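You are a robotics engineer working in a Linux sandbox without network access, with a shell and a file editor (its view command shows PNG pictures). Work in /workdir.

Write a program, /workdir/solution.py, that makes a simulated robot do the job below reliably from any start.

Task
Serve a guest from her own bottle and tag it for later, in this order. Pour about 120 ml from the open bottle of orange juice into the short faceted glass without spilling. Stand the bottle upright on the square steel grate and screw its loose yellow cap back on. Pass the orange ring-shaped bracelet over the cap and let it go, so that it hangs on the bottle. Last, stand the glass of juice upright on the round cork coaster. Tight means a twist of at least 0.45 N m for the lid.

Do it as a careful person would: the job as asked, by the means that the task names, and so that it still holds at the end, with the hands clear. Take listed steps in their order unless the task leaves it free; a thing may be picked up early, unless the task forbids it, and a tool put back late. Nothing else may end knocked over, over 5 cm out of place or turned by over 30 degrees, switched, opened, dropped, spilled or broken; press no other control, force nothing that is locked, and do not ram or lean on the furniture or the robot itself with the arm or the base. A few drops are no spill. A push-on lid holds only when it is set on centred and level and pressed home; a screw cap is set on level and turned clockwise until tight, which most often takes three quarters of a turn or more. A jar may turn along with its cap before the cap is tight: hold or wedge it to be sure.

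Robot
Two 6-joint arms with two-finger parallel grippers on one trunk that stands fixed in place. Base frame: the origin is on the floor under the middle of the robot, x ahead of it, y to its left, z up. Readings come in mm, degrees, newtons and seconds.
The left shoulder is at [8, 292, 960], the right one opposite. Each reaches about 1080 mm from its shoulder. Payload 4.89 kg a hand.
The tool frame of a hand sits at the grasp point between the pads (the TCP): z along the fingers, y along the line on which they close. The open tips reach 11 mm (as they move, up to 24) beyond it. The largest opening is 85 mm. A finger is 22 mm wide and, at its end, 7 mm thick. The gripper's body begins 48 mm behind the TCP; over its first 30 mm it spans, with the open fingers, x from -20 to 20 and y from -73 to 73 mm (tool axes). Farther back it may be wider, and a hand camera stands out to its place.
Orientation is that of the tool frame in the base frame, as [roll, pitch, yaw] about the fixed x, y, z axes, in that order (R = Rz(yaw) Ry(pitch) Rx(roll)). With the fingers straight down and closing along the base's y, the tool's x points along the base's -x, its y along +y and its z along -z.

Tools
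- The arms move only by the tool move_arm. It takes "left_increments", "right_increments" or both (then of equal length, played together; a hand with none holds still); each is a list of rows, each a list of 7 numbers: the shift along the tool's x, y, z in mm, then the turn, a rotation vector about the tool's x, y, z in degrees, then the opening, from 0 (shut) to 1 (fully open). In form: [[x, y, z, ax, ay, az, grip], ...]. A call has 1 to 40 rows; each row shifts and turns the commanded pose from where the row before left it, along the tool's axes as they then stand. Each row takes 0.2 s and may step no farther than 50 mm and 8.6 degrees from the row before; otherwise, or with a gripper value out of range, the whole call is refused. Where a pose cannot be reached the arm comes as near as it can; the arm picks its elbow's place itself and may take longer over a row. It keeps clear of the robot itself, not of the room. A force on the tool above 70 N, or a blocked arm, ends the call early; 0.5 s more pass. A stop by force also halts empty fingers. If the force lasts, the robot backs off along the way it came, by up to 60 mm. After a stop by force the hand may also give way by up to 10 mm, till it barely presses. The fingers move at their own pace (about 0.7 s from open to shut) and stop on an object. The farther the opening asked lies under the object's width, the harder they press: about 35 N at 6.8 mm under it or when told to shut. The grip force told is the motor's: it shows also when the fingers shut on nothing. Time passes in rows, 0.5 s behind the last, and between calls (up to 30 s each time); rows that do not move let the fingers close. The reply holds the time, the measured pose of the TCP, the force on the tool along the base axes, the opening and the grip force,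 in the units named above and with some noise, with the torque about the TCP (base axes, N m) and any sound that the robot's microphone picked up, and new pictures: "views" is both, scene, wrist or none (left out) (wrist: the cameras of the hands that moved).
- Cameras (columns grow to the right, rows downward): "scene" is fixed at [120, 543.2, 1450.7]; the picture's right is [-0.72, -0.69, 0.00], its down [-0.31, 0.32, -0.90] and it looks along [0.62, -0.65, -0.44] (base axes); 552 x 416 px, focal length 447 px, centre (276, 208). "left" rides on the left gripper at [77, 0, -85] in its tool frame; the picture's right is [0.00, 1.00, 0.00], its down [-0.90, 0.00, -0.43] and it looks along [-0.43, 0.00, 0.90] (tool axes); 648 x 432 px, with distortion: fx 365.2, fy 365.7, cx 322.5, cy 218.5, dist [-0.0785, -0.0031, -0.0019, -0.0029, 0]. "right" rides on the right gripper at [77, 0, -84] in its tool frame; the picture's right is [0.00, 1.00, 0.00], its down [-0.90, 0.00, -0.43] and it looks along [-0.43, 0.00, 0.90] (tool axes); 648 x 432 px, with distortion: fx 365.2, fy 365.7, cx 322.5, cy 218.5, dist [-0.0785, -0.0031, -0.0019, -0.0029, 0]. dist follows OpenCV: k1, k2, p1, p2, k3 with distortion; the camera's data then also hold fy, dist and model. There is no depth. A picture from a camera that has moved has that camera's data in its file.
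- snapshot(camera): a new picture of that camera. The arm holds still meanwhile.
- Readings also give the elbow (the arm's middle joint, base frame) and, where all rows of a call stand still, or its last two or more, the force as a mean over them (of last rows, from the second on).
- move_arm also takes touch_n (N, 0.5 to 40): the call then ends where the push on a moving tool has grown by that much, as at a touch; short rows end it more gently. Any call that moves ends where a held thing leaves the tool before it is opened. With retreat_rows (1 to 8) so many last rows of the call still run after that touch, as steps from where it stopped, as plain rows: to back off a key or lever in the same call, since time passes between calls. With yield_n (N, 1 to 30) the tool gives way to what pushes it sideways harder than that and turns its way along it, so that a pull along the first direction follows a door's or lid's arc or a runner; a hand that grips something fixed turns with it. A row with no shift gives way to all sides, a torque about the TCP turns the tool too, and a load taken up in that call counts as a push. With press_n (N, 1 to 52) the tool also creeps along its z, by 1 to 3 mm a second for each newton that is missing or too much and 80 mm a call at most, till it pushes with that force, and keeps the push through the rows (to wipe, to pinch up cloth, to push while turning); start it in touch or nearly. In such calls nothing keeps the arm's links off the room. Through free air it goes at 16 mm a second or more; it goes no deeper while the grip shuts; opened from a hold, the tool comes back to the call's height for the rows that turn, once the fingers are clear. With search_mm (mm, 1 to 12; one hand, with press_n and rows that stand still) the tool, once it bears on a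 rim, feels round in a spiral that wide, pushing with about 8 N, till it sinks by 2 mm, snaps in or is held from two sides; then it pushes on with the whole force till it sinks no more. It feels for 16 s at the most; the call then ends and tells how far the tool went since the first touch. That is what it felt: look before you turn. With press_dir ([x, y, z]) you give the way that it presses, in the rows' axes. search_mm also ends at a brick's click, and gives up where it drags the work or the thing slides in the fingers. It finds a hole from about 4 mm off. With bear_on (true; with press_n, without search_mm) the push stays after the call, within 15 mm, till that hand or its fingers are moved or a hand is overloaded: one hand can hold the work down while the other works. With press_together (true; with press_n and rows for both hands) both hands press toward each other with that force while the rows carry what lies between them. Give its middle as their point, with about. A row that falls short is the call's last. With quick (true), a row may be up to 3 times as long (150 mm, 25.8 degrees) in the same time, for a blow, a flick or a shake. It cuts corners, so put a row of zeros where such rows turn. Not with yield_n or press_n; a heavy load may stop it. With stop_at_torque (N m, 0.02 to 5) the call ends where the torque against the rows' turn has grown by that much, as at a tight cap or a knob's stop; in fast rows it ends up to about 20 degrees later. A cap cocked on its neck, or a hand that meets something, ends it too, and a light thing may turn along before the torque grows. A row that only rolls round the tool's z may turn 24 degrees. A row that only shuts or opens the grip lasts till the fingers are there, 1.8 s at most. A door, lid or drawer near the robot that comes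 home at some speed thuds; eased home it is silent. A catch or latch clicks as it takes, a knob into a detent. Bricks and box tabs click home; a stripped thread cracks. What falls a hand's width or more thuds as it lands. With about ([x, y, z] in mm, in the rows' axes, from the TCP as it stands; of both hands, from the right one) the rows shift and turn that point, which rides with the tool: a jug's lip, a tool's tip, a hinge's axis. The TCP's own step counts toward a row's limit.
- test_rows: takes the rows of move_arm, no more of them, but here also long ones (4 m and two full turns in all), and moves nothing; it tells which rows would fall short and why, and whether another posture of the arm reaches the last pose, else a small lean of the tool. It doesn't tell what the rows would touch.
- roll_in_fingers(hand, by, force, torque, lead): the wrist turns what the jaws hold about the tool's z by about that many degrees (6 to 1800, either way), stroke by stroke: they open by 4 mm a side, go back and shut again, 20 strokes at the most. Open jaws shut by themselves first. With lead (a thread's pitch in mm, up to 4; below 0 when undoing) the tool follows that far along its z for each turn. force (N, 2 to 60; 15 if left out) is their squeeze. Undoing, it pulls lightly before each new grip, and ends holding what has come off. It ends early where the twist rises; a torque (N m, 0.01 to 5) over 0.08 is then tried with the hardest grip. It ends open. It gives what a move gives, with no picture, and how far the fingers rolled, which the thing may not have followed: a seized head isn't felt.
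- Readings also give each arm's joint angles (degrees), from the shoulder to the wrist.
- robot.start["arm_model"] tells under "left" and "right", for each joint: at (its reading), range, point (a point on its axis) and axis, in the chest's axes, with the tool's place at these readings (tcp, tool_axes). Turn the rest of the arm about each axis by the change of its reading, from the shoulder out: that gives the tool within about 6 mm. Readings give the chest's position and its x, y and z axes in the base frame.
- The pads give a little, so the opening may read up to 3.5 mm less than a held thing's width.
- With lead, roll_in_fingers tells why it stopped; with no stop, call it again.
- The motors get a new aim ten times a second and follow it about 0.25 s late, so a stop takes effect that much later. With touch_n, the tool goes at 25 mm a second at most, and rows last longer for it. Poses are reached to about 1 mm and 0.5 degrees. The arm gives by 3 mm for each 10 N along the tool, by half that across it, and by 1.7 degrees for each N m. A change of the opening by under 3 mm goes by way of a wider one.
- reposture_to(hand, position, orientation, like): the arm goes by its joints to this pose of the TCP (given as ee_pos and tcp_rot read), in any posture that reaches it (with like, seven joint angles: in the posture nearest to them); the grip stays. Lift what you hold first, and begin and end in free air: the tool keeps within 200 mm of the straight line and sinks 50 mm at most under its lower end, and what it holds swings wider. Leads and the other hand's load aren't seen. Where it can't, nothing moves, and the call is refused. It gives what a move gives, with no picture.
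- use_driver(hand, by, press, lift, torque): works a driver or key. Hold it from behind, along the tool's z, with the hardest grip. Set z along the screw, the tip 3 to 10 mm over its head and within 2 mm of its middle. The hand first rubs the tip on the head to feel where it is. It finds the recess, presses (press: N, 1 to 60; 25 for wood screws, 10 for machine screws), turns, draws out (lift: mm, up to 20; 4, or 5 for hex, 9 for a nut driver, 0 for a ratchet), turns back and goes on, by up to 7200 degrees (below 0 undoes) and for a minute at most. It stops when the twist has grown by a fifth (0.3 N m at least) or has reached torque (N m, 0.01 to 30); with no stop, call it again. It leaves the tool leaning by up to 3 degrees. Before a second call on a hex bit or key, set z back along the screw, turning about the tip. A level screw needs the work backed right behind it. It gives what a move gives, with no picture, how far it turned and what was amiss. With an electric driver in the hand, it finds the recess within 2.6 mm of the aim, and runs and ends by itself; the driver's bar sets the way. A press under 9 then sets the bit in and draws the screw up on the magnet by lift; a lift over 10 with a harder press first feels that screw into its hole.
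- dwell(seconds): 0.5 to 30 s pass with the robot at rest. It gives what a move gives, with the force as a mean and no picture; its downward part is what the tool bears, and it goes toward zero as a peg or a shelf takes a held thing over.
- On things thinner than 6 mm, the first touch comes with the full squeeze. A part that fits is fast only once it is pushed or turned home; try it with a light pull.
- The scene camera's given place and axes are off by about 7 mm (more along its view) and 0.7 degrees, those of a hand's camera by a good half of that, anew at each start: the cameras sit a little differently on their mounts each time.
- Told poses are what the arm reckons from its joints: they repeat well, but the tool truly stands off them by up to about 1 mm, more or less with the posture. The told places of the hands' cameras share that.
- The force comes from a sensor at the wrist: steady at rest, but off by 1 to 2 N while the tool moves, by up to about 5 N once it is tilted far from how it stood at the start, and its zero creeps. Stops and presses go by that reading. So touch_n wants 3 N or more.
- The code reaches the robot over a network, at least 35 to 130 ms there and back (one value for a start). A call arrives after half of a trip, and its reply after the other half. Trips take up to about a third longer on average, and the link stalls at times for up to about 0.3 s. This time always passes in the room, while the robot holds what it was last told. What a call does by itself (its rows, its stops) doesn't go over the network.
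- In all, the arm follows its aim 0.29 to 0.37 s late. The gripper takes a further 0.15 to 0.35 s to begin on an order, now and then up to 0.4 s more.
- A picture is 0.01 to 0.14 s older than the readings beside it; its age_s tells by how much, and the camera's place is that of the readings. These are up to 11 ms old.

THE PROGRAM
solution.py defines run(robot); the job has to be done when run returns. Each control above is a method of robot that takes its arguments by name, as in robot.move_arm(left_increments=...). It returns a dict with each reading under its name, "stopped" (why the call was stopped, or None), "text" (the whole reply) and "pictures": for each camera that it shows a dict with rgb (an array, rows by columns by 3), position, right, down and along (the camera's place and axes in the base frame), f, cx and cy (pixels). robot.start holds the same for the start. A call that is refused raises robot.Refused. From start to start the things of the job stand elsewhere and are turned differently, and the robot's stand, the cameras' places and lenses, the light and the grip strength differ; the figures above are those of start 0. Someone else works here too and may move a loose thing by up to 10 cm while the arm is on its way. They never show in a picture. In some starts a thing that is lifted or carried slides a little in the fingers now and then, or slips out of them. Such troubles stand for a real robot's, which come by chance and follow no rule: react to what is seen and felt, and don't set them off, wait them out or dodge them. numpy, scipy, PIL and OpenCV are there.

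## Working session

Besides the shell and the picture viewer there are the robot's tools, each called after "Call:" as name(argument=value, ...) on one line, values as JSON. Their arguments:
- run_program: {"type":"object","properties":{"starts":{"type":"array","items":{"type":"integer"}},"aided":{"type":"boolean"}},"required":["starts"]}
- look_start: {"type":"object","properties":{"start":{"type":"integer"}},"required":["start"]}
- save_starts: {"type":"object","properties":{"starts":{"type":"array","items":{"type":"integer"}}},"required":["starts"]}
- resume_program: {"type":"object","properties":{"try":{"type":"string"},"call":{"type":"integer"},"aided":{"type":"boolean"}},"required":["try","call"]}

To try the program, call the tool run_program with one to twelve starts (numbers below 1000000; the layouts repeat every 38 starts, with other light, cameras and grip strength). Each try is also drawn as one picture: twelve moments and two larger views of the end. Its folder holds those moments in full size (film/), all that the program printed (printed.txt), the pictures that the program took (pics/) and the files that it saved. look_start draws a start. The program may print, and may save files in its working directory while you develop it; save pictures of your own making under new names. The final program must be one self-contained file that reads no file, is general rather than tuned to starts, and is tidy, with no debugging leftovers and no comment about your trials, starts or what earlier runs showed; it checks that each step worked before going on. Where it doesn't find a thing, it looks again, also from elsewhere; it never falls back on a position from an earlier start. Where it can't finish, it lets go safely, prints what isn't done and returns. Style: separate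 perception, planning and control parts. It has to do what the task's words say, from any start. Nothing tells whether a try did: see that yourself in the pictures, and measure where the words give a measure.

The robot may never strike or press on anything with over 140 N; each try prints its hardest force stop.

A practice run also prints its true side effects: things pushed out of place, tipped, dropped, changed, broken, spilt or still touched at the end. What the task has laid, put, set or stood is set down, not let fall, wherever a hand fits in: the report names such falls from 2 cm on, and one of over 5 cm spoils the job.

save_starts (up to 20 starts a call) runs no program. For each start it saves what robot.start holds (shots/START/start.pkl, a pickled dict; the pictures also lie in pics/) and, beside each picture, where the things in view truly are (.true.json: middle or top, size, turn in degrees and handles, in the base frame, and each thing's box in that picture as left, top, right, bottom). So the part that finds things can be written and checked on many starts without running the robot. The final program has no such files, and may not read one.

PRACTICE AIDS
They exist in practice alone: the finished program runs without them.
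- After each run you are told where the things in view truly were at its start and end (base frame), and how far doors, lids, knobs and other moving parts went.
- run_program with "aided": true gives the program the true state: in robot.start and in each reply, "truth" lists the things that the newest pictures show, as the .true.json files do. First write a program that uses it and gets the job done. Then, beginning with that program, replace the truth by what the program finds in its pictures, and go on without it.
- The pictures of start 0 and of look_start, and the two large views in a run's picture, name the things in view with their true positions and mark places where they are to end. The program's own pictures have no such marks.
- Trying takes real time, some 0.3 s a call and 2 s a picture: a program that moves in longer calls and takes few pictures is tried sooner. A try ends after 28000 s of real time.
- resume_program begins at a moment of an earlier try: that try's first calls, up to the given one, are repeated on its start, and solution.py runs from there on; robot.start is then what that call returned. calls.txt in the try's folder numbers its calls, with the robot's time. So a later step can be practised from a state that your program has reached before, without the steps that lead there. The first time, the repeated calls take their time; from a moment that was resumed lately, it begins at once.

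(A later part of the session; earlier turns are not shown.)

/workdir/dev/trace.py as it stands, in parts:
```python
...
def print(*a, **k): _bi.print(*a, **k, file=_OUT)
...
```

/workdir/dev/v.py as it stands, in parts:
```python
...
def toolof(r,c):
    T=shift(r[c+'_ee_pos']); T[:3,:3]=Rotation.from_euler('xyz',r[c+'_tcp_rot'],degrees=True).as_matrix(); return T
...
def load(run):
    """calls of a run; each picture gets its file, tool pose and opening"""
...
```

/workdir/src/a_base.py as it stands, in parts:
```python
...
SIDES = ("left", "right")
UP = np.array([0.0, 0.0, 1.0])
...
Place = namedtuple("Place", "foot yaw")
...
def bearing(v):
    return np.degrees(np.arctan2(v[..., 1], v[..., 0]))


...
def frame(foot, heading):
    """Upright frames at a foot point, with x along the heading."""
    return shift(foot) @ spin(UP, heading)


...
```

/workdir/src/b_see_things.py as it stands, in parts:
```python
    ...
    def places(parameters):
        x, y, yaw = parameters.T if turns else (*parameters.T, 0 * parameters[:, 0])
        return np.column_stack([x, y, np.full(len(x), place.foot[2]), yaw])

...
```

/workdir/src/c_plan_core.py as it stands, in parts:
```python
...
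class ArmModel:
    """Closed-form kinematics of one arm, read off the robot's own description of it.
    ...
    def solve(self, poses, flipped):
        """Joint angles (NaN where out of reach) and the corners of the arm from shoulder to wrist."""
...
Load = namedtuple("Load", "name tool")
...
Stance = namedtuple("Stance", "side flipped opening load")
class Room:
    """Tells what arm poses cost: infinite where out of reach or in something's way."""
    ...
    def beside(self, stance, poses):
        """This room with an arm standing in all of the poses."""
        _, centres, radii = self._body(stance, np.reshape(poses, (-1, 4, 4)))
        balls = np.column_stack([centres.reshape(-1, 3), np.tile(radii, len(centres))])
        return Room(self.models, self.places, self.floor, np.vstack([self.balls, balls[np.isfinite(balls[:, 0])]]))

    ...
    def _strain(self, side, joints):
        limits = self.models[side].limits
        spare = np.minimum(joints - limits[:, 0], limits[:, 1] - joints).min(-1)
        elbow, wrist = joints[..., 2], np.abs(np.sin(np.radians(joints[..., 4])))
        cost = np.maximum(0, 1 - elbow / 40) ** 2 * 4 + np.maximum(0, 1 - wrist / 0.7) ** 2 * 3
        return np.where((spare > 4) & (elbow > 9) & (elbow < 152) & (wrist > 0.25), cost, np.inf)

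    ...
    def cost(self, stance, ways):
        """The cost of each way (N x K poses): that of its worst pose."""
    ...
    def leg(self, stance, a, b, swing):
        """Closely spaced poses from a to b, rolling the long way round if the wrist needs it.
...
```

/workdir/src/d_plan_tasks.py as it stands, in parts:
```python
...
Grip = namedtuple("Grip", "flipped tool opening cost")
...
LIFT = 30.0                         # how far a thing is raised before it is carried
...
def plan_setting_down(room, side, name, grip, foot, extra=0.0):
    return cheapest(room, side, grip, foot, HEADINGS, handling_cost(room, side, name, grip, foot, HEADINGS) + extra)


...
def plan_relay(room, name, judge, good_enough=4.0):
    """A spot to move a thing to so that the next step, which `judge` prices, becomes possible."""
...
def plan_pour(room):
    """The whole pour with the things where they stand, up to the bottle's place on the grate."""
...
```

View /workdir/dev/m.png

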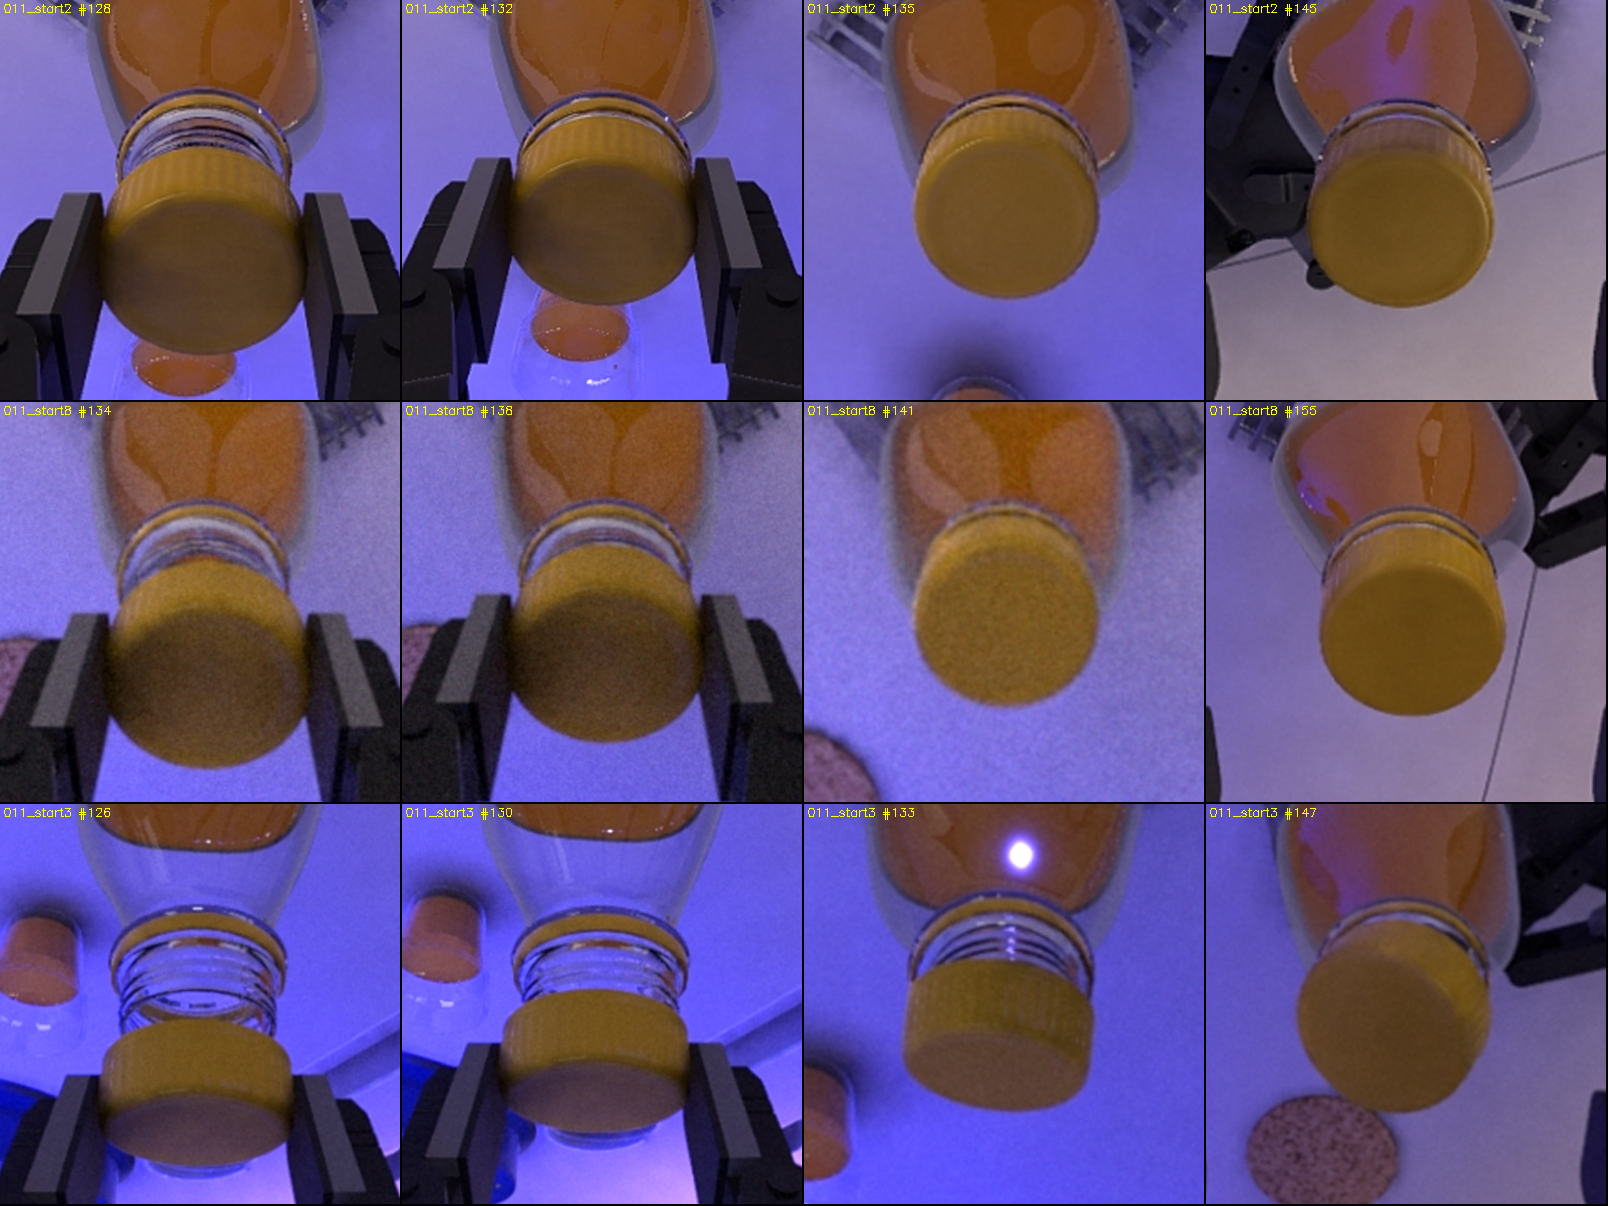

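```bash
cd /workdir; python - <<'E'
exec(open('/workdir/dev/v.py').read())
L=[e for e in load('011_start2') if e['call']!='note']
for e in L[170:186]:
    r=e['r']
    if e['call']=='move_arm' and 'right_increments' in e['kw']:
        rows=np.array(e['kw']['right_increments']); print(e['n'],len(rows),rows[0],{k:np.round(v,2) for k,v in e['kw'].items() if 'incr' not in k},'yaw',r['right_tcp_rot'][2],'T',r['right_torque'],'L',r['left_torque'][2],e['truth'].get('cap',{}).get('yaw'),e['truth'].get('bottle',{}).get('yaw'),(r['stopped'] or '')[:160])
print(L[176]['r']['text'][-600:])
print()
for e in pickle.load(open('runs/006_start2/log.pkl','rb'))[-14:]:
    r=e['r']
    if 'right_torque' in r: print({k:(np.round(v,2) if 'incr' not in k else (len(v),np.round(v[0],1))) for k,v in e['kw'].items() if k!='views'},r['right_tcp_rot'][2],r['right_torque'],(r['stopped'] or '')[:50])
E
```

```text
170 23 [-15.2    6.94   3.83   0.01  -0.02  -7.83   0.76] {} yaw 0.1 T [0.03, -0.14, 0.0] L -0.37 -122.0 -61.0 
172 8 [ 0.04 -0.2   4.9   0.05  0.02  0.01  0.76] {'touch_n': np.float64(8.0)} yaw -0.1 T [0.1, -0.03, 0.0] L -0.34 -122.0 -61.0 
173 1 [0. 0. 0. 0. 0. 0. 0.] {} yaw -0.1 T [0.05, -0.02, 0.0] L -0.4 -122.0 -61.0 
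174 34 [ 0.    0.    0.   -0.01 -0.01  5.88  0.  ] {'about': array([ 0.  , -0.  , 24.19]), 'press_n': np.float64(8.0), 'press_dir': array([-0., -0.,  1.]), 'stop_at_torque': np.float64(0.3)} yaw 160.3 T [-0.08, -0.2, 0.03] L -0.42 39.0 -61.0 
175 17 [ 0.    0.    0.    0.04 -0.03  5.9   0.  ] {'about': array([-0.  ,  0.  , 24.19]), 'press_n': np.float64(8.0), 'press_dir': array([ 0.01, -0.01,  1.  ]), 'stop_at_torque': np.float64(0.27)} yaw 106.1 T [0.06, -0.09, -0.49] L 0.17 -16.0 -61.0 stopped in row 11 (right hand): the torque grew by the amount asked; the commanded pose is now the measured one
176 8 [ 0.    0.    0.   -0.   -0.03  5.76  0.  ] {'about': array([-0.  ,  0.  , 24.19]), 'press_n': np.float64(8.0), 'press_dir': array([-0.  , -0.01,  1.  ]), 'stop_at_torque': np.float64(0.79)} yaw 91.8 T [0.12, -0.06, -0.35] L -0.07 -30.0 -63.0 stopped in row 4 (right hand): the torque grew by the amount asked; the commanded pose is now the measured one
177 6 [ 0.    0.    0.   -0.   -0.03  5.3   0.  ] {'about': array([-0.  ,  0.  , 24.19]), 'press_n': np.float64(8.0), 'press_dir': array([-0.  , -0.01,  1.  ]), 'stop_at_torque': np.float64(0.65)} yaw 87.6 T [-0.01, 0.02, -0.57] L 0.13 -34.0 -63.0 stopped in row 3 (right hand): the torque grew by the amount asked; the commanded pose is now the measured one
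178 5 [ 0.    0.    0.   -0.01 -0.03  5.52  0.  ] {'about': array([-0.  , -0.  , 24.19]), 'press_n': np.float64(8.0), 'press_dir': array([-0.  , -0.01,  1.  ]), 'stop_at_torque': np.float64(0.87)} yaw 83.1 T [-0.02, -0.07, -0.39] L 0.06 -36.0 -65.0 stopped in row 3 (right hand): the torque grew by the amount asked; the commanded pose is now the measured one
179 4 [ 0.    0.    0.   -0.01 -0.03  5.77  0.  ] {'about': array([-0.  , -0.  , 24.19]), 'press_n': np.float64(8.0), 'press_dir': array([-0.  , -0.01,  1.  ]), 'stop_at_torque': np.float64(0.69)} yaw 78.7 T [0.08, -0.08, -0.7] L 0.32 -36.0 -66.0 stopped in row 3 (right hand): the torque grew by the amount asked; the commanded pose is now the measured one
180 4 [ 0.    0.    0.   -0.01 -0.04  4.67  0.  ] {'about': array([-0.  , -0.  , 24.19]), 'press_n': np.float64(8.0), 'press_dir': array([-0.  , -0.01,  1.  ]), 'stop_at_torque': np.float64(1.0)} yaw 72.3 T [0.0, -0.07, -0.79] L 0.38 -38.0 -68.0 stopped in row 4 (right hand): the torque grew by the amount asked; the commanded pose is now the measured one
181 3 [ 0.    0.    0.   -0.01 -0.03  4.1   0.  ] {'about': array([ 0.  ,  0.  , 24.19]), 'press_n': np.float64(8.0), 'press_dir': array([-0.  , -0.01,  1.  ]), 'stop_at_torque': np.float64(1.09)} yaw 63.2 T [0.02, -0.05, 0.89] L -1.39 -42.0 -71.0 
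182 1 [0.   0.   0.   0.   0.   0.   0.62] {} yaw 63.1 T [0.04, -0.11, -0.01] L -0.38 -40.0 -69.0 
183 19 [ 1.89  2.64  0.02  0.4  -0.09 -1.75  0.62] {} yaw -152.8 T [0.1, -0.1, 0.0] L -0.46 -40.0 -69.0 
184 2 [ 0.29  0.42 -1.45  0.05 -0.1  -0.62  0.62] {} yaw -151.8 T [-0.01, -0.1, 0.0] L -0.53 -40.0 -69.0 
185 19 [ 0.13 -0.06  0.1  -0.3  -0.02 -8.21  0.62] {} yaw 0.1 T [0.05, 0.0, -0.01] L -0.44 -40.0 -69.0 
0.0]
left_elbow: [315.9, 306.0, 1280.0]
right_ee_pos: [710.4, -160.8, 1160.6]
right_tcp_rot: [179.7, 0.0, 91.8]
right_ft_force: [-0.3, -0.5, 1.4]
right_torque: [0.12, -0.06, -0.35]
right_grip_width: 40.5
right_grasp_force: 42.6
right_joint angles: [10.7, 28.1, 0.0, 52.0, 80.4, 90.0, 98.9]
right_elbow: [255.1, -375.9, 1334.9]
right joints allow a turn about the tool's z of: [70.0, -270.0]
chest position: [-0.0, 0.0, 960.1]
chest axes: [[1.0, 0.0, 0.0], [0.0, 1.0, 0.0], [0.0, 0.0, 1.0]]
stopped in row 4 (right hand): the torque grew by the amount asked; the commanded pose is now the measured one
Traceback (most recent call last):
  File "<stdin>", line 11, in <module>
KeyError: 'kw'
```

```bash
cd /workdir; cat > dev/p.py <<'E'
exec(open('/workdir/dev/v.py').read())
for f in ('c_plan_core','d_plan_tasks'): exec(open(f'/workdir/src/{f}.py').read())
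def state(run,i=-1):
    L=load(run); st=[e for e in L if e.get('what')=='state'][i]; r=[e for e in L if e.get('n')==st['n'] and e['call']!='note'][0]['last']
    M={a:ArmModel(L[0]['r'],a) for a in SIDES}; R=Room(M,{k:Place(*v) for k,v in st['places'].items()})
    S={a:Stance(a,r[a+'_joint angles'][5]<0,r[a+'_grip_width'],st['load'][a] and Load(*st['load'][a])) for a in SIDES}
    return st,R,S,{a:toolof(r,a) for a in SIDES}
E
python - <<'E'
exec(open('/workdir/dev/p.py').read())
st,R0,_,_=state('011_start1',0)
c,spot=plan_relay(R0,'glass',lambda r:plan_pour(r).cost); print(c,spot)
st,R,S,P=state('011_start1')
g=Grip(False,S['left'].load.tool,85,0); pl=plan_setting_down(R,'left','glass',g,spot); print(pl.cost,pl.heading,bearing(P['left'][:3,2]))
goal=frame(spot+LIFT*UP,pl.heading)@g.tool
for sw in (0,1):
    p=R.leg(S['left'],P['left'],goal,sw); J=R.models['left'].solve(p,False)[0]
    print(np.c_[J,R.cost(S['left'],p[:,None]),R._strain('left',J)][::2])
print(R.beside(S['right'],P['right']).cost(S['left'],goal[None,None]))
print({k:v.foot for k,v in R.places.items()})
E
```

```text
8.650881303194605 [760. 120. 900.]
0.022704291292313505 -30.0 9.926513750040822
[[  10.57   72.51   30.94  163.87  108.   -170.16    0.21    0.21]
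 [  10.24   64.28   47.98  173.35  103.61 -172.71     inf     inf]
 [   9.85   58.3    60.31  180.18   99.14 -175.19     inf     inf]
 [   9.4    53.37   70.44  185.67   94.59 -177.65     inf     inf]
 [   8.88   49.09   79.2   190.23   89.98  179.9      inf     inf]
 [   8.31   45.26   87.    194.08   85.32  177.41     inf     inf]
 [   7.68   41.76   94.07  197.33   80.62  174.87     inf     inf]
 [   7.     38.52  100.56  200.03   75.9   172.23     inf     inf]
 [   6.28   35.46  106.58  202.19   71.17  169.45    0.      0.  ]]
[[  10.57   72.51   30.94  163.87  108.   -170.16    0.21    0.21]
 [  10.23   65.18   46.14  172.41  103.6  -172.71     inf     inf]
 [   9.86   59.57   57.7   178.85   99.14 -175.19     inf     inf]
 [   9.44   54.79   67.53  184.18   94.63 -177.63     inf     inf]
 [   8.97   50.5    76.32  188.76   90.06  179.94     inf     inf]
 [   8.44   46.54   84.4   192.76   85.43  177.47     inf     inf]
 [   7.83   42.8    91.96  196.27   80.76  174.94     inf     inf]
 [   7.14   39.21   99.15  199.33   76.02  172.3      inf     inf]
 [   6.35   35.72  106.06  201.95   71.23  169.49    0.      0.  ]]
[0.]
{'bottle': array([1063.29, -204.92,  900.  ]), 'grate': array([901.05, -26.35, 900.  ]), 'coaster': array([886.31, 335.23, 900.  ]), 'cap': array([732.62, -50.35, 900.  ]), 'ring': array([ 711.61, -306.41,  900.  ])}
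```

```bash
cd /workdir && ls && wc -l src/*.py && cat src/a_base.py src/b_see_core.py
```

```text
dev
pics
runs
shots
solution.py
src
start0
  128 src/a_base.py
  223 src/b_see_core.py
  246 src/b_see_things.py
  258 src/c_plan_core.py
  373 src/d_plan_tasks.py
  133 src/e_control.py
  336 src/f_bench.py
  256 src/g_job.py
 1953 total
"""Serve a guest from her own bottle and tag it for later.

The robot pours the juice, stands the bottle on the grate, screws its cap on, hangs the bracelet
on it and stands the glass on the coaster.  The file has five parts: shapes and geometry,
perception, planning, control, and the job itself.  Units are mm, degrees, N and ml.
"""
import copy
import itertools
import math
from collections import namedtuple

import cv2
import numpy as np
from scipy.spatial import ConvexHull
from scipy.spatial.distance import cdist
from scipy.spatial.transform import Rotation

# ======================================================================================
# Shapes and geometry
# ======================================================================================

SIDES = ("left", "right")
UP = np.array([0.0, 0.0, 1.0])
TABLE = 900.0                       # height of the counter
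FULL_OPENING = 85.0

# The size of each thing: its height, and the radius that its foot print fits in.
HEIGHT = {"bottle": 238.0, "glass": 90.0, "cap": 15.0, "ring": 14.0, "coaster": 6.0, "grate": 14.0}
RADIUS = {"bottle": 42.0, "glass": 42.0, "cap": 20.5, "ring": 35.0, "coaster": 50.0, "grate": 92.0}
VESSELS = ("bottle", "glass")
GRATE_SIDE = 136.0
BOTTLE_MOUTH = 232.0                # height of the open bottle
MOUTH_RADIUS = 16.0
SEAT = {"cap": 225.0, "ring": 181.0}  # how high over the bottle's foot each comes to lie when it is laid on

# Where a thing stands: the middle of its foot, and how it is turned.
Place = namedtuple("Place", "foot yaw")


class Trouble(Exception):
    """A step did not work out."""


def other(side):
    return SIDES[1 - SIDES.index(side)]


def wrap(angle, period=360.0):
    return (angle + period / 2) % period - period / 2


def unit(v):
    v = np.asarray(v, float)
    return v / np.maximum(np.linalg.norm(v, axis=-1, keepdims=True), 1e-9)


def dot(a, b):
    return (a * b).sum(-1)


def gap(a, b):
    """Distance of two points on the floor plan."""
    return math.hypot(a[0] - b[0], a[1] - b[1])


def bearing(v):
    return np.degrees(np.arctan2(v[..., 1], v[..., 0]))


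def direction(heading):
    h = np.radians(heading)
    return np.stack([np.cos(h), np.sin(h), np.zeros_like(h)], -1)


def shift(offset):
    """Poses (4 x 4) that only move by the offsets."""
    offset = np.asarray(offset, float)
    poses = np.tile(np.eye(4), offset.shape[:-1] + (1, 1))
    poses[..., :3, 3] = offset
    return poses


def spin(axis, degrees):
    """Poses that only turn about an axis through the origin."""
    vector = np.asarray(degrees, float)[..., None] * unit(axis)
    poses = shift(np.zeros_like(vector))
    turns = Rotation.from_rotvec(vector.reshape(-1, 3), degrees=True).as_matrix()
    poses[..., :3, :3] = turns.reshape(vector.shape + (3,))
    return poses


def frame(foot, heading):
    """Upright frames at a foot point, with x along the heading."""
    return shift(foot) @ spin(UP, heading)


def transform(poses, points):
    """The points (M x 3) as each of the poses places them."""
    return points @ np.swapaxes(poses[..., :3, :3], -1, -2) + poses[..., None, :3, 3]


def turn_between(a, b):
    """Rotation vector from pose a to pose b, in the axes of a."""
    return Rotation.from_matrix(a[:3, :3].T @ b[:3, :3]).as_rotvec(degrees=True)


def tool_pose(dip, camera_up, ahead=0.0, up=0.0):
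    """The tool in an upright frame: the fingers point along x, `dip` below level, and close level."""
    z = np.array([math.cos(math.radians(dip)), 0.0, -math.sin(math.radians(dip))])
    y = np.array([0.0, -1.0 if camera_up else 1.0, 0.0])
    pose = shift([ahead, 0.0, up])
    pose[:3, :3] = np.column_stack([np.cross(y, z), y, z])
    return pose


def between(a, b, fractions, twist=0.0):
    """Poses on the straight way from a to b; `twist` adds a roll about the tool's z."""
    fractions = np.asarray(fractions, float)
    turns = Rotation.from_rotvec(fractions[:, None] * turn_between(a, b), degrees=True).as_matrix()
    poses = shift(a[:3, 3] + fractions[:, None] * (b[:3, 3] - a[:3, 3]))
    poses[:, :3, :3] = a[:3, :3] @ turns
    return poses @ spin(UP, twist * fractions)


def tip_reach(opening):
    """How far the finger tips stand out beyond the TCP."""
    return math.sqrt(57.0 ** 2 - (opening / 2 - 5.5) ** 2) - 32.8

# ======================================================================================
# Perception
# ======================================================================================

EDGE_FLOOR = 20.0                   # the squared strength, in units of the grain, at which an edge half counts


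def smooth(image, sigma):
    return cv2.GaussianBlur(image, (0, 0), sigma)


def seen_mean(values, least_share=0.5):
    """The mean over the last axis of what was in view; NaN where too little was."""
    seen = np.isfinite(values)
    count = seen.sum(-1)
    mean = np.where(seen, values, 0).sum(-1) / np.maximum(count, 1)
    return np.where(count >= max(1, least_share * values.shape[-1]), mean, np.nan)


def lookup(image, u, v):
    """The image's values at columns u and rows v; NaN outside it."""
    maps = [np.resize(np.asarray(m, np.float32), (u.size // 1024 + 1, 1024)) for m in (u, v)]
    values = cv2.remap(image, *maps, cv2.INTER_LINEAR, borderMode=cv2.BORDER_CONSTANT, borderValue=(np.nan,) * 4)
    return values.reshape(-1, *image.shape[2:])[:u.size].reshape(u.shape + image.shape[2:])


def grid(steps, reach):
    """All offsets of up to `reach` steps each way along each axis."""
    return np.array(list(itertools.product(range(-reach, reach + 1), repeat=len(steps)))) * steps


def climb(score, start, steps, scales, reach=3):
    """Maximises score(parameters, scale) on ever finer grids; gives the best parameters and score."""
    best, value = np.asarray(start, float), np.nan
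    for scale in scales:
        for _ in range(3):
            offsets = grid(np.asarray(steps, float) * scale, reach)
            values = np.nan_to_num(score(best + offsets, scale), nan=-np.inf)
            if not np.isfinite(values.max()):
                return best, -np.inf
            i = values.argmax()
            best, value = best + offsets[i], values[i]
            if np.all(np.abs(offsets[i]) <= np.abs(offsets).max(0) * 0.99):
                break
    return best, value


def hull_pixels(view, points):
    return cv2.convexHull(np.column_stack(view.project(points)).round().astype(np.int32))


def finger_blocks(opening):
    """Corners, in the tool frame, of blocks that enclose the fingers."""
    tip, half = tip_reach(opening), opening / 2
    parts = [(11, (0, 8), (0, -38)), (12, (7, 15), (-8, -40)), (20, (-8, 36), (-40, -62))]
    return [np.array([(a, sign * (half + y), tip + z) for a in (-x, x) for y in ys for z in zs])
            for sign in (-1, 1) for x, ys, zs in parts]


class View:
    """A picture of a hand's camera, to be sampled at points of the room."""

    def __init__(self, picture, tool, opening, mount=np.eye(4)):
        self.rgb = np.asarray(picture["rgb"], np.float32)
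        self.tool, self.opening = tool, opening
        self.told = shift(picture["position"])
        axes = np.column_stack([picture["right"], picture["down"], picture["along"]])
        self.told[:3, :3] = Rotation.from_matrix(axes).as_matrix()
        self.focal = float(picture["f"]), float(picture.get("fy", picture["f"]))
        self.centre = float(picture["cx"]), float(picture["cy"])
        self.distortion = [float(k) for k in picture.get("dist", np.zeros(5))]
        self.features, self.layers, self.hidden = {}, {}, np.zeros(self.rgb.shape[:2], np.uint8)
        self.mounted(mount)

    def mounted(self, mount):
        """Corrects the told place of the camera, and hides the hand's own fingers."""
        self.camera = self.told @ mount
        self.eye = self.camera[:3, 3]
        return self.hide(transform(self.tool, block) for block in finger_blocks(self.opening))

    def hide(self, solids):
        """Leaves out what the solids, each given by points on its outside, cover in the picture."""
        mask = np.zeros_like(self.hidden)
        for points in solids:
            if ((points - self.eye) @ self.camera[:3, 2]).min() > 1:
                cv2.fillConvexPoly(mask, hull_pixels(self, points), 1)
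        self.hidden, self.layers = self.hidden | cv2.dilate(mask, np.ones((7, 7), np.uint8)), {}
        return self

    def without(self, solids):
        return copy.copy(self).hide(solids)

    def pixels(self, local):
        """Columns and rows of points given in the camera's frame."""
        local = np.asarray(local, np.float32)
        depth = np.maximum(local[..., 2], 1.0)
        x, y = np.clip(local[..., 0] / depth, -3, 3), np.clip(local[..., 1] / depth, -3, 3)
        k1, k2, p1, p2, k3 = self.distortion
        r2 = np.minimum(x * x + y * y, 2.0)
        gain = 1 + r2 * (k1 + r2 * (k2 + r2 * k3))
        u = (x * gain + 2 * p1 * x * y + p2 * (r2 + 2 * x * x)) * self.focal[0] + self.centre[0]
        v = (y * gain + 2 * p2 * x * y + p1 * (r2 + 2 * y * y)) * self.focal[1] + self.centre[1]
        return np.where(local[..., 2] > 1, u, -10), v

    def project(self, points):
        return self.pixels((points - self.eye) @ self.camera[:3, :3])

    def shows(self, points, border=0):
        u, v = self.project(points)
        return (u > border) & (u < self.rgb.shape[1] - border) & (v > border) & (v < self.rgb.shape[0] - border)

    def pixel_size(self, points):
        return np.linalg.norm(points - self.eye, axis=-1) / self.focal[0]

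    def layer(self, feature, blur=0.0):
        """A feature of the picture, blurred by so many pixels; NaN where it is hidden."""
        if feature not in self.features:
            self.features[feature] = feature(self.rgb).astype(np.float32)
        if (feature, blur) not in self.layers:
            image = self.features[feature].copy()
            image[self.hidden > 0] = 0
            if blur:
                weight = smooth(1 - self.hidden.astype(np.float32), blur)
                image = (smooth(image, blur).T / np.maximum(weight, 0.01).T).T.copy()
            image[self.hidden > 0] = np.nan
            self.layers[feature, blur] = image
        return self.layers[feature, blur]

    def sample(self, feature, points, blur=0.0):
        return lookup(self.layer(feature, blur), *self.project(points))

    def trace(self, curves):
        """The pieces of curves (N x M x 3) in the picture: middles, unit steps to their right, lengths."""
        u, v = self.project(curves)
        du, dv = np.diff(u), np.diff(v)
        length = np.maximum(np.hypot(du, dv), 1e-3)
        return u[:, 1:] - du / 2, v[:, 1:] - dv / 2, -dv / length, du / length, length

    def alignment(self, parts, blur=0.0):
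        """How well edges of any kind run along every part of an outline; NaN if about half is out of view."""
        seen = whole = logarithm = 0.0
        for curves in parts:
            u, v, du, dv, length = self.trace(curves)
            edges = lookup(self.layer(edge_field, blur), u, v)
            along = edges[..., 0] * (du * du - dv * dv) + edges[..., 1] * 2 * du * dv
            visible = dot(np.isfinite(along), length)
            mean = dot(np.nan_to_num(along / (0.7 + np.abs(along))), length) / np.maximum(visible, 1e-3)
            logarithm += visible * np.log(np.maximum(mean, 0) + 0.04)
            seen, whole = seen + visible, whole + length.sum(1)
        score = (np.exp(logarithm / np.maximum(seen, 1e-3)) - 0.04) * np.sqrt(seen / whole)
        return np.where(seen > 0.5 * whole, score, np.nan)

    def contrast(self, feature, curves, reach):
        """How much higher a feature is so many pixels to the left of each piece of the curves than to its right."""
        u, v, du, dv, _ = self.trace(curves)
        left, right = (lookup(self.layer(feature), u + way * du, v + way * dv) for way in (-reach, reach))
        return left - right


def pad_edges():
    """Points on the outline of the open finger pads in the tool frame, and their outward normals."""
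    tip, half = 10.8, FULL_OPENING / 2
    edges = [((11, half + 1.5, tip), (11, half + 6.5, tip), (0.5, 0, 1), 8),
             ((9, half, tip), (-7, half, tip), (0, -1, 0), 8),
             ((-11, half, tip - 5), (-11, half, tip - 30), (0, -1, 0), 10)]
    points = np.vstack([np.linspace(a, b, count) for a, b, _, count in edges])
    normals = np.vstack([np.tile(unit(normal), (count, 1)) for _, _, normal, count in edges])
    return np.vstack([points, points * [1, -1, 1]]), np.vstack([normals, normals * [1, -1, 1]])


def mount_pose(parameters):
    """Poses from a shift (3 numbers) and a rotation vector (3 numbers)."""
    poses = shift(parameters[..., :3])
    poses[..., :3, :3] = Rotation.from_rotvec(parameters[..., 3:], degrees=True).as_matrix()
    return poses


def mount_from_pads(views):
    """How a camera sits off its told place, from where it sees the open finger pads."""
    grey = smooth(np.median([view.rgb.mean(2) for view in views], axis=0).astype(np.float32), 0.7)
    tool = np.mean([np.linalg.inv(view.told) @ view.tool for view in views], axis=0)
    points, normals = pad_edges()

    def full(parameters):
        return np.insert(parameters, [3, 3], 0.0, axis=-1)

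    def score(parameters, scale):
        seen = np.linalg.inv(mount_pose(full(parameters))) @ tool
        dark, light = (lookup(grey, *views[0].pixels(transform(seen, points + way * max(scale, 0.3) * normals)))
                       for way in (-1, 1))
        return seen_mean((light - dark) / (light + dark + 10 if scale > 0.5 else 100))

    coarse = np.insert(grid((1.5, 1.5, 2.0), 7), 3, 0.0, axis=1)
    start = coarse[np.nanargmax(score(coarse, 1.5))]
    return full(climb(score, start, (1, 1, 1.5, 0.7), (0.6, 0.25, 0.1, 0.04), 2)[0])


# ---- what is looked for in a picture ----

def warmth(rgb):
    """High on orange, yellow and cork, low on the counter under any light."""
    red, _, blue = cv2.split(smooth(rgb, 0.7))
    return (red - blue) / (red + blue + 20)


def red_light(rgb):
    return np.log(smooth(rgb[..., 0], 0.7) + 10)


def edge_field(rgb):
    """Edges of colour, faint ones as well as strong ones, as vectors at twice their normal's angle."""
    image = np.log(smooth(rgb, 1.0) + 12)
    dx, dy = cv2.Sobel(image, -1, 1, 0), cv2.Sobel(image, -1, 0, 1)
    grain = dx[::3, ::3][(rgb[::3, ::3].min(2) > 25) & (rgb[::3, ::3].max(2) < 250)]
    whiten = np.eye(3)
    for _ in range(3):
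        size = np.linalg.norm(grain @ whiten, axis=1)
        quiet = grain[size <= np.quantile(size, 0.7)]
        spread, axes = np.linalg.eigh(quiet.T @ quiet / len(quiet) + 1e-5 * np.eye(3))
        whiten = (axes / np.sqrt(spread)).astype(np.float32)
    dx, dy = dx @ whiten, dy @ whiten
    xx, yy, xy = dot(dx, dx), dot(dy, dy), dot(dx, dy)
    return np.dstack([xx - yy, 2 * xy]) / (smooth(xx + yy, 3.0) + EDGE_FLOOR)[..., None]
```

```bash
cd /workdir && cat src/b_see_things.py
```

```text
# ---- how the things look ----

GLASS_FLOOR = 10.0                  # height of the bottom inside the glass
BOTTLE_ORDER = 1.42                 # how square the bottle is; see surface()


def surface(places, angles, radii, heights, order=2.0):
    """Points on upright bodies (N x 4: foot and yaw) where their walls face the given angles.

    Their section is a circle, or with an order under 2 a square with rounded corners.
    """
    if order == 2.0:
        outward = direction(angles)
    else:
        facing = direction(angles - places[:, 3:])
        powers = np.abs(facing) ** (order - 1)
        local = np.sign(facing) * powers / dot(powers, np.abs(facing))[..., None] ** (1 - 1 / order)
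        outward = local[..., :1] * direction(places[:, 3:]) + local[..., 1:2] * direction(places[:, 3:] + 90)
    return places[:, None, :3] + np.asarray(radii)[..., None] * outward + np.asarray(heights)[..., None] * UP


def arc(eye, places, radius, height, first, last, count, order=2.0):
    """Level arcs, counter-clockwise; the angles count from the side that faces the camera."""
    angles = bearing(eye - places[:, :3])[:, None] + np.linspace(first, last, count)
    return surface(places, angles, radius, height, order)


def silhouette(eye, places, profile, count, order=2.0):
    """The outline of upright bodies with a profile of (radius, height), counter-clockwise as seen.

    It comes in two parts: down the left flank, round the foot and up the right; and round the top.
    """
    radii, heights = np.array(profile, float).T
    to_eye = eye - places[:, :3]
    lean = radii + np.gradient(radii, heights) * (to_eye[:, 2:] - heights)
    flank = np.degrees(np.arccos(np.clip(lean / np.hypot(to_eye[:, :1], to_eye[:, 1:2]), -0.99, 0.99)))
    sweep, facing = np.linspace(-1, 1, count + 2), bearing(to_eye)[:, None]
    rings = [*range(len(radii))[::-1], *[0] * count, *range(len(radii))]
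    lower = facing + np.hstack([-flank[:, ::-1], flank[:, :1] * sweep[1:-1], flank])
    upper = facing + 180 + (180 - flank[:, -1:]) * sweep
    return [surface(places, lower, radii[rings], heights[rings], order),
            surface(places, upper, radii[-1], heights[-1], order)]


def inner_radius(height):
    """Of the glass, at a height over its foot."""
    return np.interp(height, (GLASS_FLOOR, 56, 62, 90), (26.8, 33.7, 38.5, 39.3))


def juice_volume(level):
    heights = np.linspace(GLASS_FLOOR, max(level, GLASS_FLOOR), 50)
    return math.pi * np.mean(inner_radius(heights) ** 2) * (heights[-1] - GLASS_FLOOR) / 1000


def juice_curves(eye, places, level):
    return silhouette(eye, places, [(inner_radius(z), z) for z in np.linspace(GLASS_FLOOR, level, 6)], 12)


def rim_curves(eye, places):
    return [arc(eye, places, 40.5, 89.5, 75, 285, 15), arc(eye, places, 40.5, 89.5, -75, 75, 11)]


def glass_curves(eye, places):
    cone = [(28.3 + 0.15 * z, z) for z in range(1, 56, 9)]
    return silhouette(eye, places, cone, 10)[:1] + rim_curves(eye, places)


def served_glass_curves(eye, places):
    return juice_curves(eye, places, 50.0)[:1] + rim_curves(eye, places)


def bottle_curves(eye, places):
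    body = [(36.0, 3)] + [(37.2, z) for z in range(15, 130, 14)]
    label_top = arc(eye, places, 37.2, 132.0, -75, 75, 16, BOTTLE_ORDER)
    return silhouette(eye, places, body, 13, BOTTLE_ORDER)[:1] + [label_top]


def disc_curves(name):
    return lambda eye, places: silhouette(eye, places, [(RADIUS[name], 0.5), (RADIUS[name], HEIGHT[name])], 12)


def cap_curves(eye, places):
    return disc_curves("cap")(eye, places) + [arc(eye, places, 19.8, 15.0, -60, 60, 9)]


def ring_curves(eye, places):
    hole = [arc(eye, places, 29.0, 13.5, -55, 55, 7), arc(eye, places, 29.0, 0.5, 125, 235, 7)]
    return silhouette(eye, places, [(32.0, 0.5), (32.0, 13.5)], 12) + hole


def grate_curves(eye, places):
    """Lines along its bars."""
    poses, span = frame(places[:, :3], places[:, 3]), np.linspace(-GRATE_SIDE / 2, GRATE_SIDE / 2, 9)
    return [transform(poses, np.array([(x, 0.93 * y, HEIGHT["grate"]) for x in span])) for y in span[::2]]


# How a thing is known in a picture: the curves that its edges run along; arcs (radius, height,
# half their angle) on which it is warm in colour and beside it; the step of the search; the
# yaws that look different; the finest blur that its edges are matched at; the least score.
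Look = namedtuple("Look", "curves warm cold step yaws finest least")
LOOKS = {
    "bottle": Look(bottle_curves, (38, 9, 50), (62, 0, 60), 8.0, (0, 30, 60), 0.0, 0.3),
    "grate": Look(grate_curves, None, None, 22.0, range(0, 180, 20), 6.0, 0.3),
    "coaster": Look(disc_curves("coaster"), (36, 6, 160), (66, 0, 160), 8.0, (0,), 0.0, 0.3),
    "cap": Look(cap_curves, (11, 15, 160), (36, 7, 160), 6.0, (0,), 0.0, 0.3),
    "ring": Look(ring_curves, (30.5, 7, 160), (12, 7, 160), 6.0, (0,), 0.0, 0.3),
    "glass": Look(glass_curves, None, None, 6.0, (0,), 0.0, 0.17),
    "served glass": Look(served_glass_curves, (26, 25, 50), (55, 0, 90), 6.0, (0,), 0.0, 0.2),
}


def match(name, view, places, blur):
    """How well a view shows the thing at each of the places, with edges blurred by so many mm; NaN if it can't tell."""
    look, scores = LOOKS[name], np.full(len(places), np.nan)
    inside = view.shows(places[:, :3] + 20 * UP, -60)
    if not inside.any():
        return scores
    places = places[inside]
    blur = round(2 * max(blur, look.finest) / np.median(view.pixel_size(places[:, :3]))) / 2
    scores[inside] = view.alignment(look.curves(view.eye, places), blur)
    if look.warm:
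        warm, cold = (seen_mean(view.sample(warmth, arc(view.eye, places, radius, height, -half, half, 7)), 0.2)
                      for radius, height, half in (look.warm, look.cold))
        scores[inside] *= np.clip(np.nan_to_num(warm - cold, nan=0.05) / 0.08, 0, 1)
    return scores


def joint_match(name, views, places, blur):
    """The mean match of the views that can tell, counting for less the fewer of them there are."""
    scores = np.array([match(name, view, places, blur) for view in views])
    return np.nansum(scores, 0) / (np.isfinite(scores).sum(0) + 1) * (2 if len(views) == 1 else 1)


def refine(name, views, place):
    """The nearest place at which the views agree best with the thing's look, and its score."""
    turns = len(LOOKS[name].yaws) > 1

    def places(parameters):
        x, y, yaw = parameters.T if turns else (*parameters.T, 0 * parameters[:, 0])
        return np.column_stack([x, y, np.full(len(x), place.foot[2]), yaw])

    start = [*place.foot[:2], place.yaw][:2 + turns]
    best, score = climb(lambda parameters, blur: joint_match(name, views, places(parameters), blur),
                        start, (0.7, 0.7, 2.0)[:len(start)], (3.0, 1.5, 0.7, 0.3))
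    return Place(np.array([*best[:2], place.foot[2]]), best[2] if turns else place.yaw), score


def search(name, views, low, high, height=TABLE):
    """The best place of a thing between two corners of the floor plan, and its score."""
    look = LOOKS[name]
    xs, ys = (np.arange(a, b + look.step, look.step) for a, b in zip(low, high))
    places = np.array(np.meshgrid(xs, ys, [height], look.yaws)).reshape(4, -1).T
    scores, found = joint_match(name, views, places, look.step / 2), []
    for _ in range(3):
        best = places[scores.argmax()]
        found.append(refine(name, views, Place(best[:3], best[3])))
        scores[np.linalg.norm(places[:, :2] - best[:2], axis=1) < 25] = -np.inf
    return max(found, key=lambda candidate: candidate[1])


def locate(name, view, known, reach):
    """Where one view shows a thing that is at its known place or within reach of it; or None."""
    stayed = refine(name, [view], known)
    moved = search(name, [view], known.foot[:2] - reach, known.foot[:2] + reach, known.foot[2])
    place, score = moved if moved[1] > 1.1 * stayed[1] else stayed
    return place if score >= LOOKS[name].least else None


def chip_yaw(views, foot):
    """The side of the bracelet on which its black chip sits."""
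    angles, dark = np.arange(0.0, 360.0, 5.0), []
    for view in views:
        points = foot + 33 * direction(angles[:, None] + (-10, -5, 0, 5, 10)) + 11 * UP
        light = view.sample(red_light, points).mean(1)
        if np.isfinite(light).any():
            dark.append((np.nanmedian(light) - light) / view.pixel_size(foot))
    return angles[np.nansum(dark, 0).argmax()] if dark else 0.0


def level_places(spots, height):
    return np.column_stack([spots, np.tile((height, 0.0), (len(spots), 1))])


def find_collar(view, foot):
    """Where the yellow collar under the thread shows the bottle's foot to be; None if it isn't near there."""
    def score(spots, scale):
        places = level_places(spots, foot[2])
        lower, upper = (view.contrast(warmth, arc(view.eye, places, radius, height, -95, 95, 25), 1.5 + scale)
                        for radius, height in ((20.4, 214.5), (18.7, 219.0)))
        lower, upper = (np.maximum(seen_mean(np.clip(edge, -0.25, 0.25)), 0) for edge in (lower, -upper))
        return np.sqrt(lower * upper)

    best, value = climb(score, foot[:2], (1.0, 1.0), (0.7, 0.15), 14)
    return np.append(best, foot[2]) if value > 0.06 else None


def slid(tool, thing, slides):
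    """Poses of a held thing that has slid along the tool's x and z and turned between the pads (N x 3)."""
    pads = tool @ shift((0, 0, tip_reach(60.0) - 8))
    return pads @ shift(np.insert(slides[:, :2], 1, 0.0, axis=1)) @ spin((0, 1, 0), slides[:, 2]) @ np.linalg.inv(pads) @ thing


def fit_held(name, views, tool, thing, steps=(0.5, 0.5, 1.2)):
    """The pose in which the views show a thing that was at a known pose in the fingers, and how much better it fits."""
    outlines = [LOOKS[name].curves(transform(np.linalg.inv(thing), view.eye[None])[0], np.zeros((1, 4)))
                for view in views]

    def score(slides, scale):
        poses = slid(tool, thing, slides)
        return seen_mean(np.transpose([
            view.alignment([transform(poses, part[0]) for part in parts], round(scale / view.pixel_size(thing[:3, 3])) / 2)
            for view, parts in zip(views, outlines)]), 0.0)

    best, value = climb(score, np.zeros(3), steps, (4.0, 2.0, 1.0, 0.3))
    return best, value, score(np.zeros((1, 3)), 0.3)[0]


def juice_in_glass(view, foot):
    """How many ml a view from the side shows in the glass."""
    def outline_contrast(places, level, reach):
        lower, top = (view.contrast(warmth, part, reach) for part in juice_curves(view.eye, places, level))
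        return seen_mean(np.clip(lower, -0.3, 0.3)), seen_mean(np.clip(top[:, 2:-2], -0.3, 0.3))

    def best_level(place, levels, reach):
        scores = np.nan_to_num([sum(outline_contrast(place, level, reach))[0] for level in levels])
        return levels[scores.argmax()], scores.max()

    place = level_places(foot[None, :2], foot[2])
    level, score = best_level(place, np.arange(GLASS_FLOOR + 1, 88.0, 1.0), 4.0)
    if score < 0.15:
        return 0.0
    best, _ = climb(lambda spots, scale: outline_contrast(level_places(spots, foot[2]), level, 1 + 2 * scale)[0],
                    foot[:2], (1.0, 1.0), (1.0, 0.3))
    levels = np.arange(max(level - 5, GLASS_FLOOR + 0.2), level + 5, 0.25)
    return juice_volume(best_level(level_places(best[None], foot[2]), levels, 1.5)[0])


def solid_of(name, pose):
    """Points whose hull encloses a thing."""
    if name == "grate":
        corners = np.array(list(itertools.product((-1, 1), (-1, 1), (0, 1))))
        return transform(pose, corners * [GRATE_SIDE / 2 + 4, GRATE_SIDE / 2 + 4, HEIGHT[name]])
    rings = [(45, 0), (45, 160), (24, 238)] if name == "bottle" else [(RADIUS[name] + 3, z) for z in (0, HEIGHT[name])]
    return transform(pose, np.vstack([radius * direction(np.arange(0.0, 360, 20)) + z * UP for radius, z in rings]))
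```

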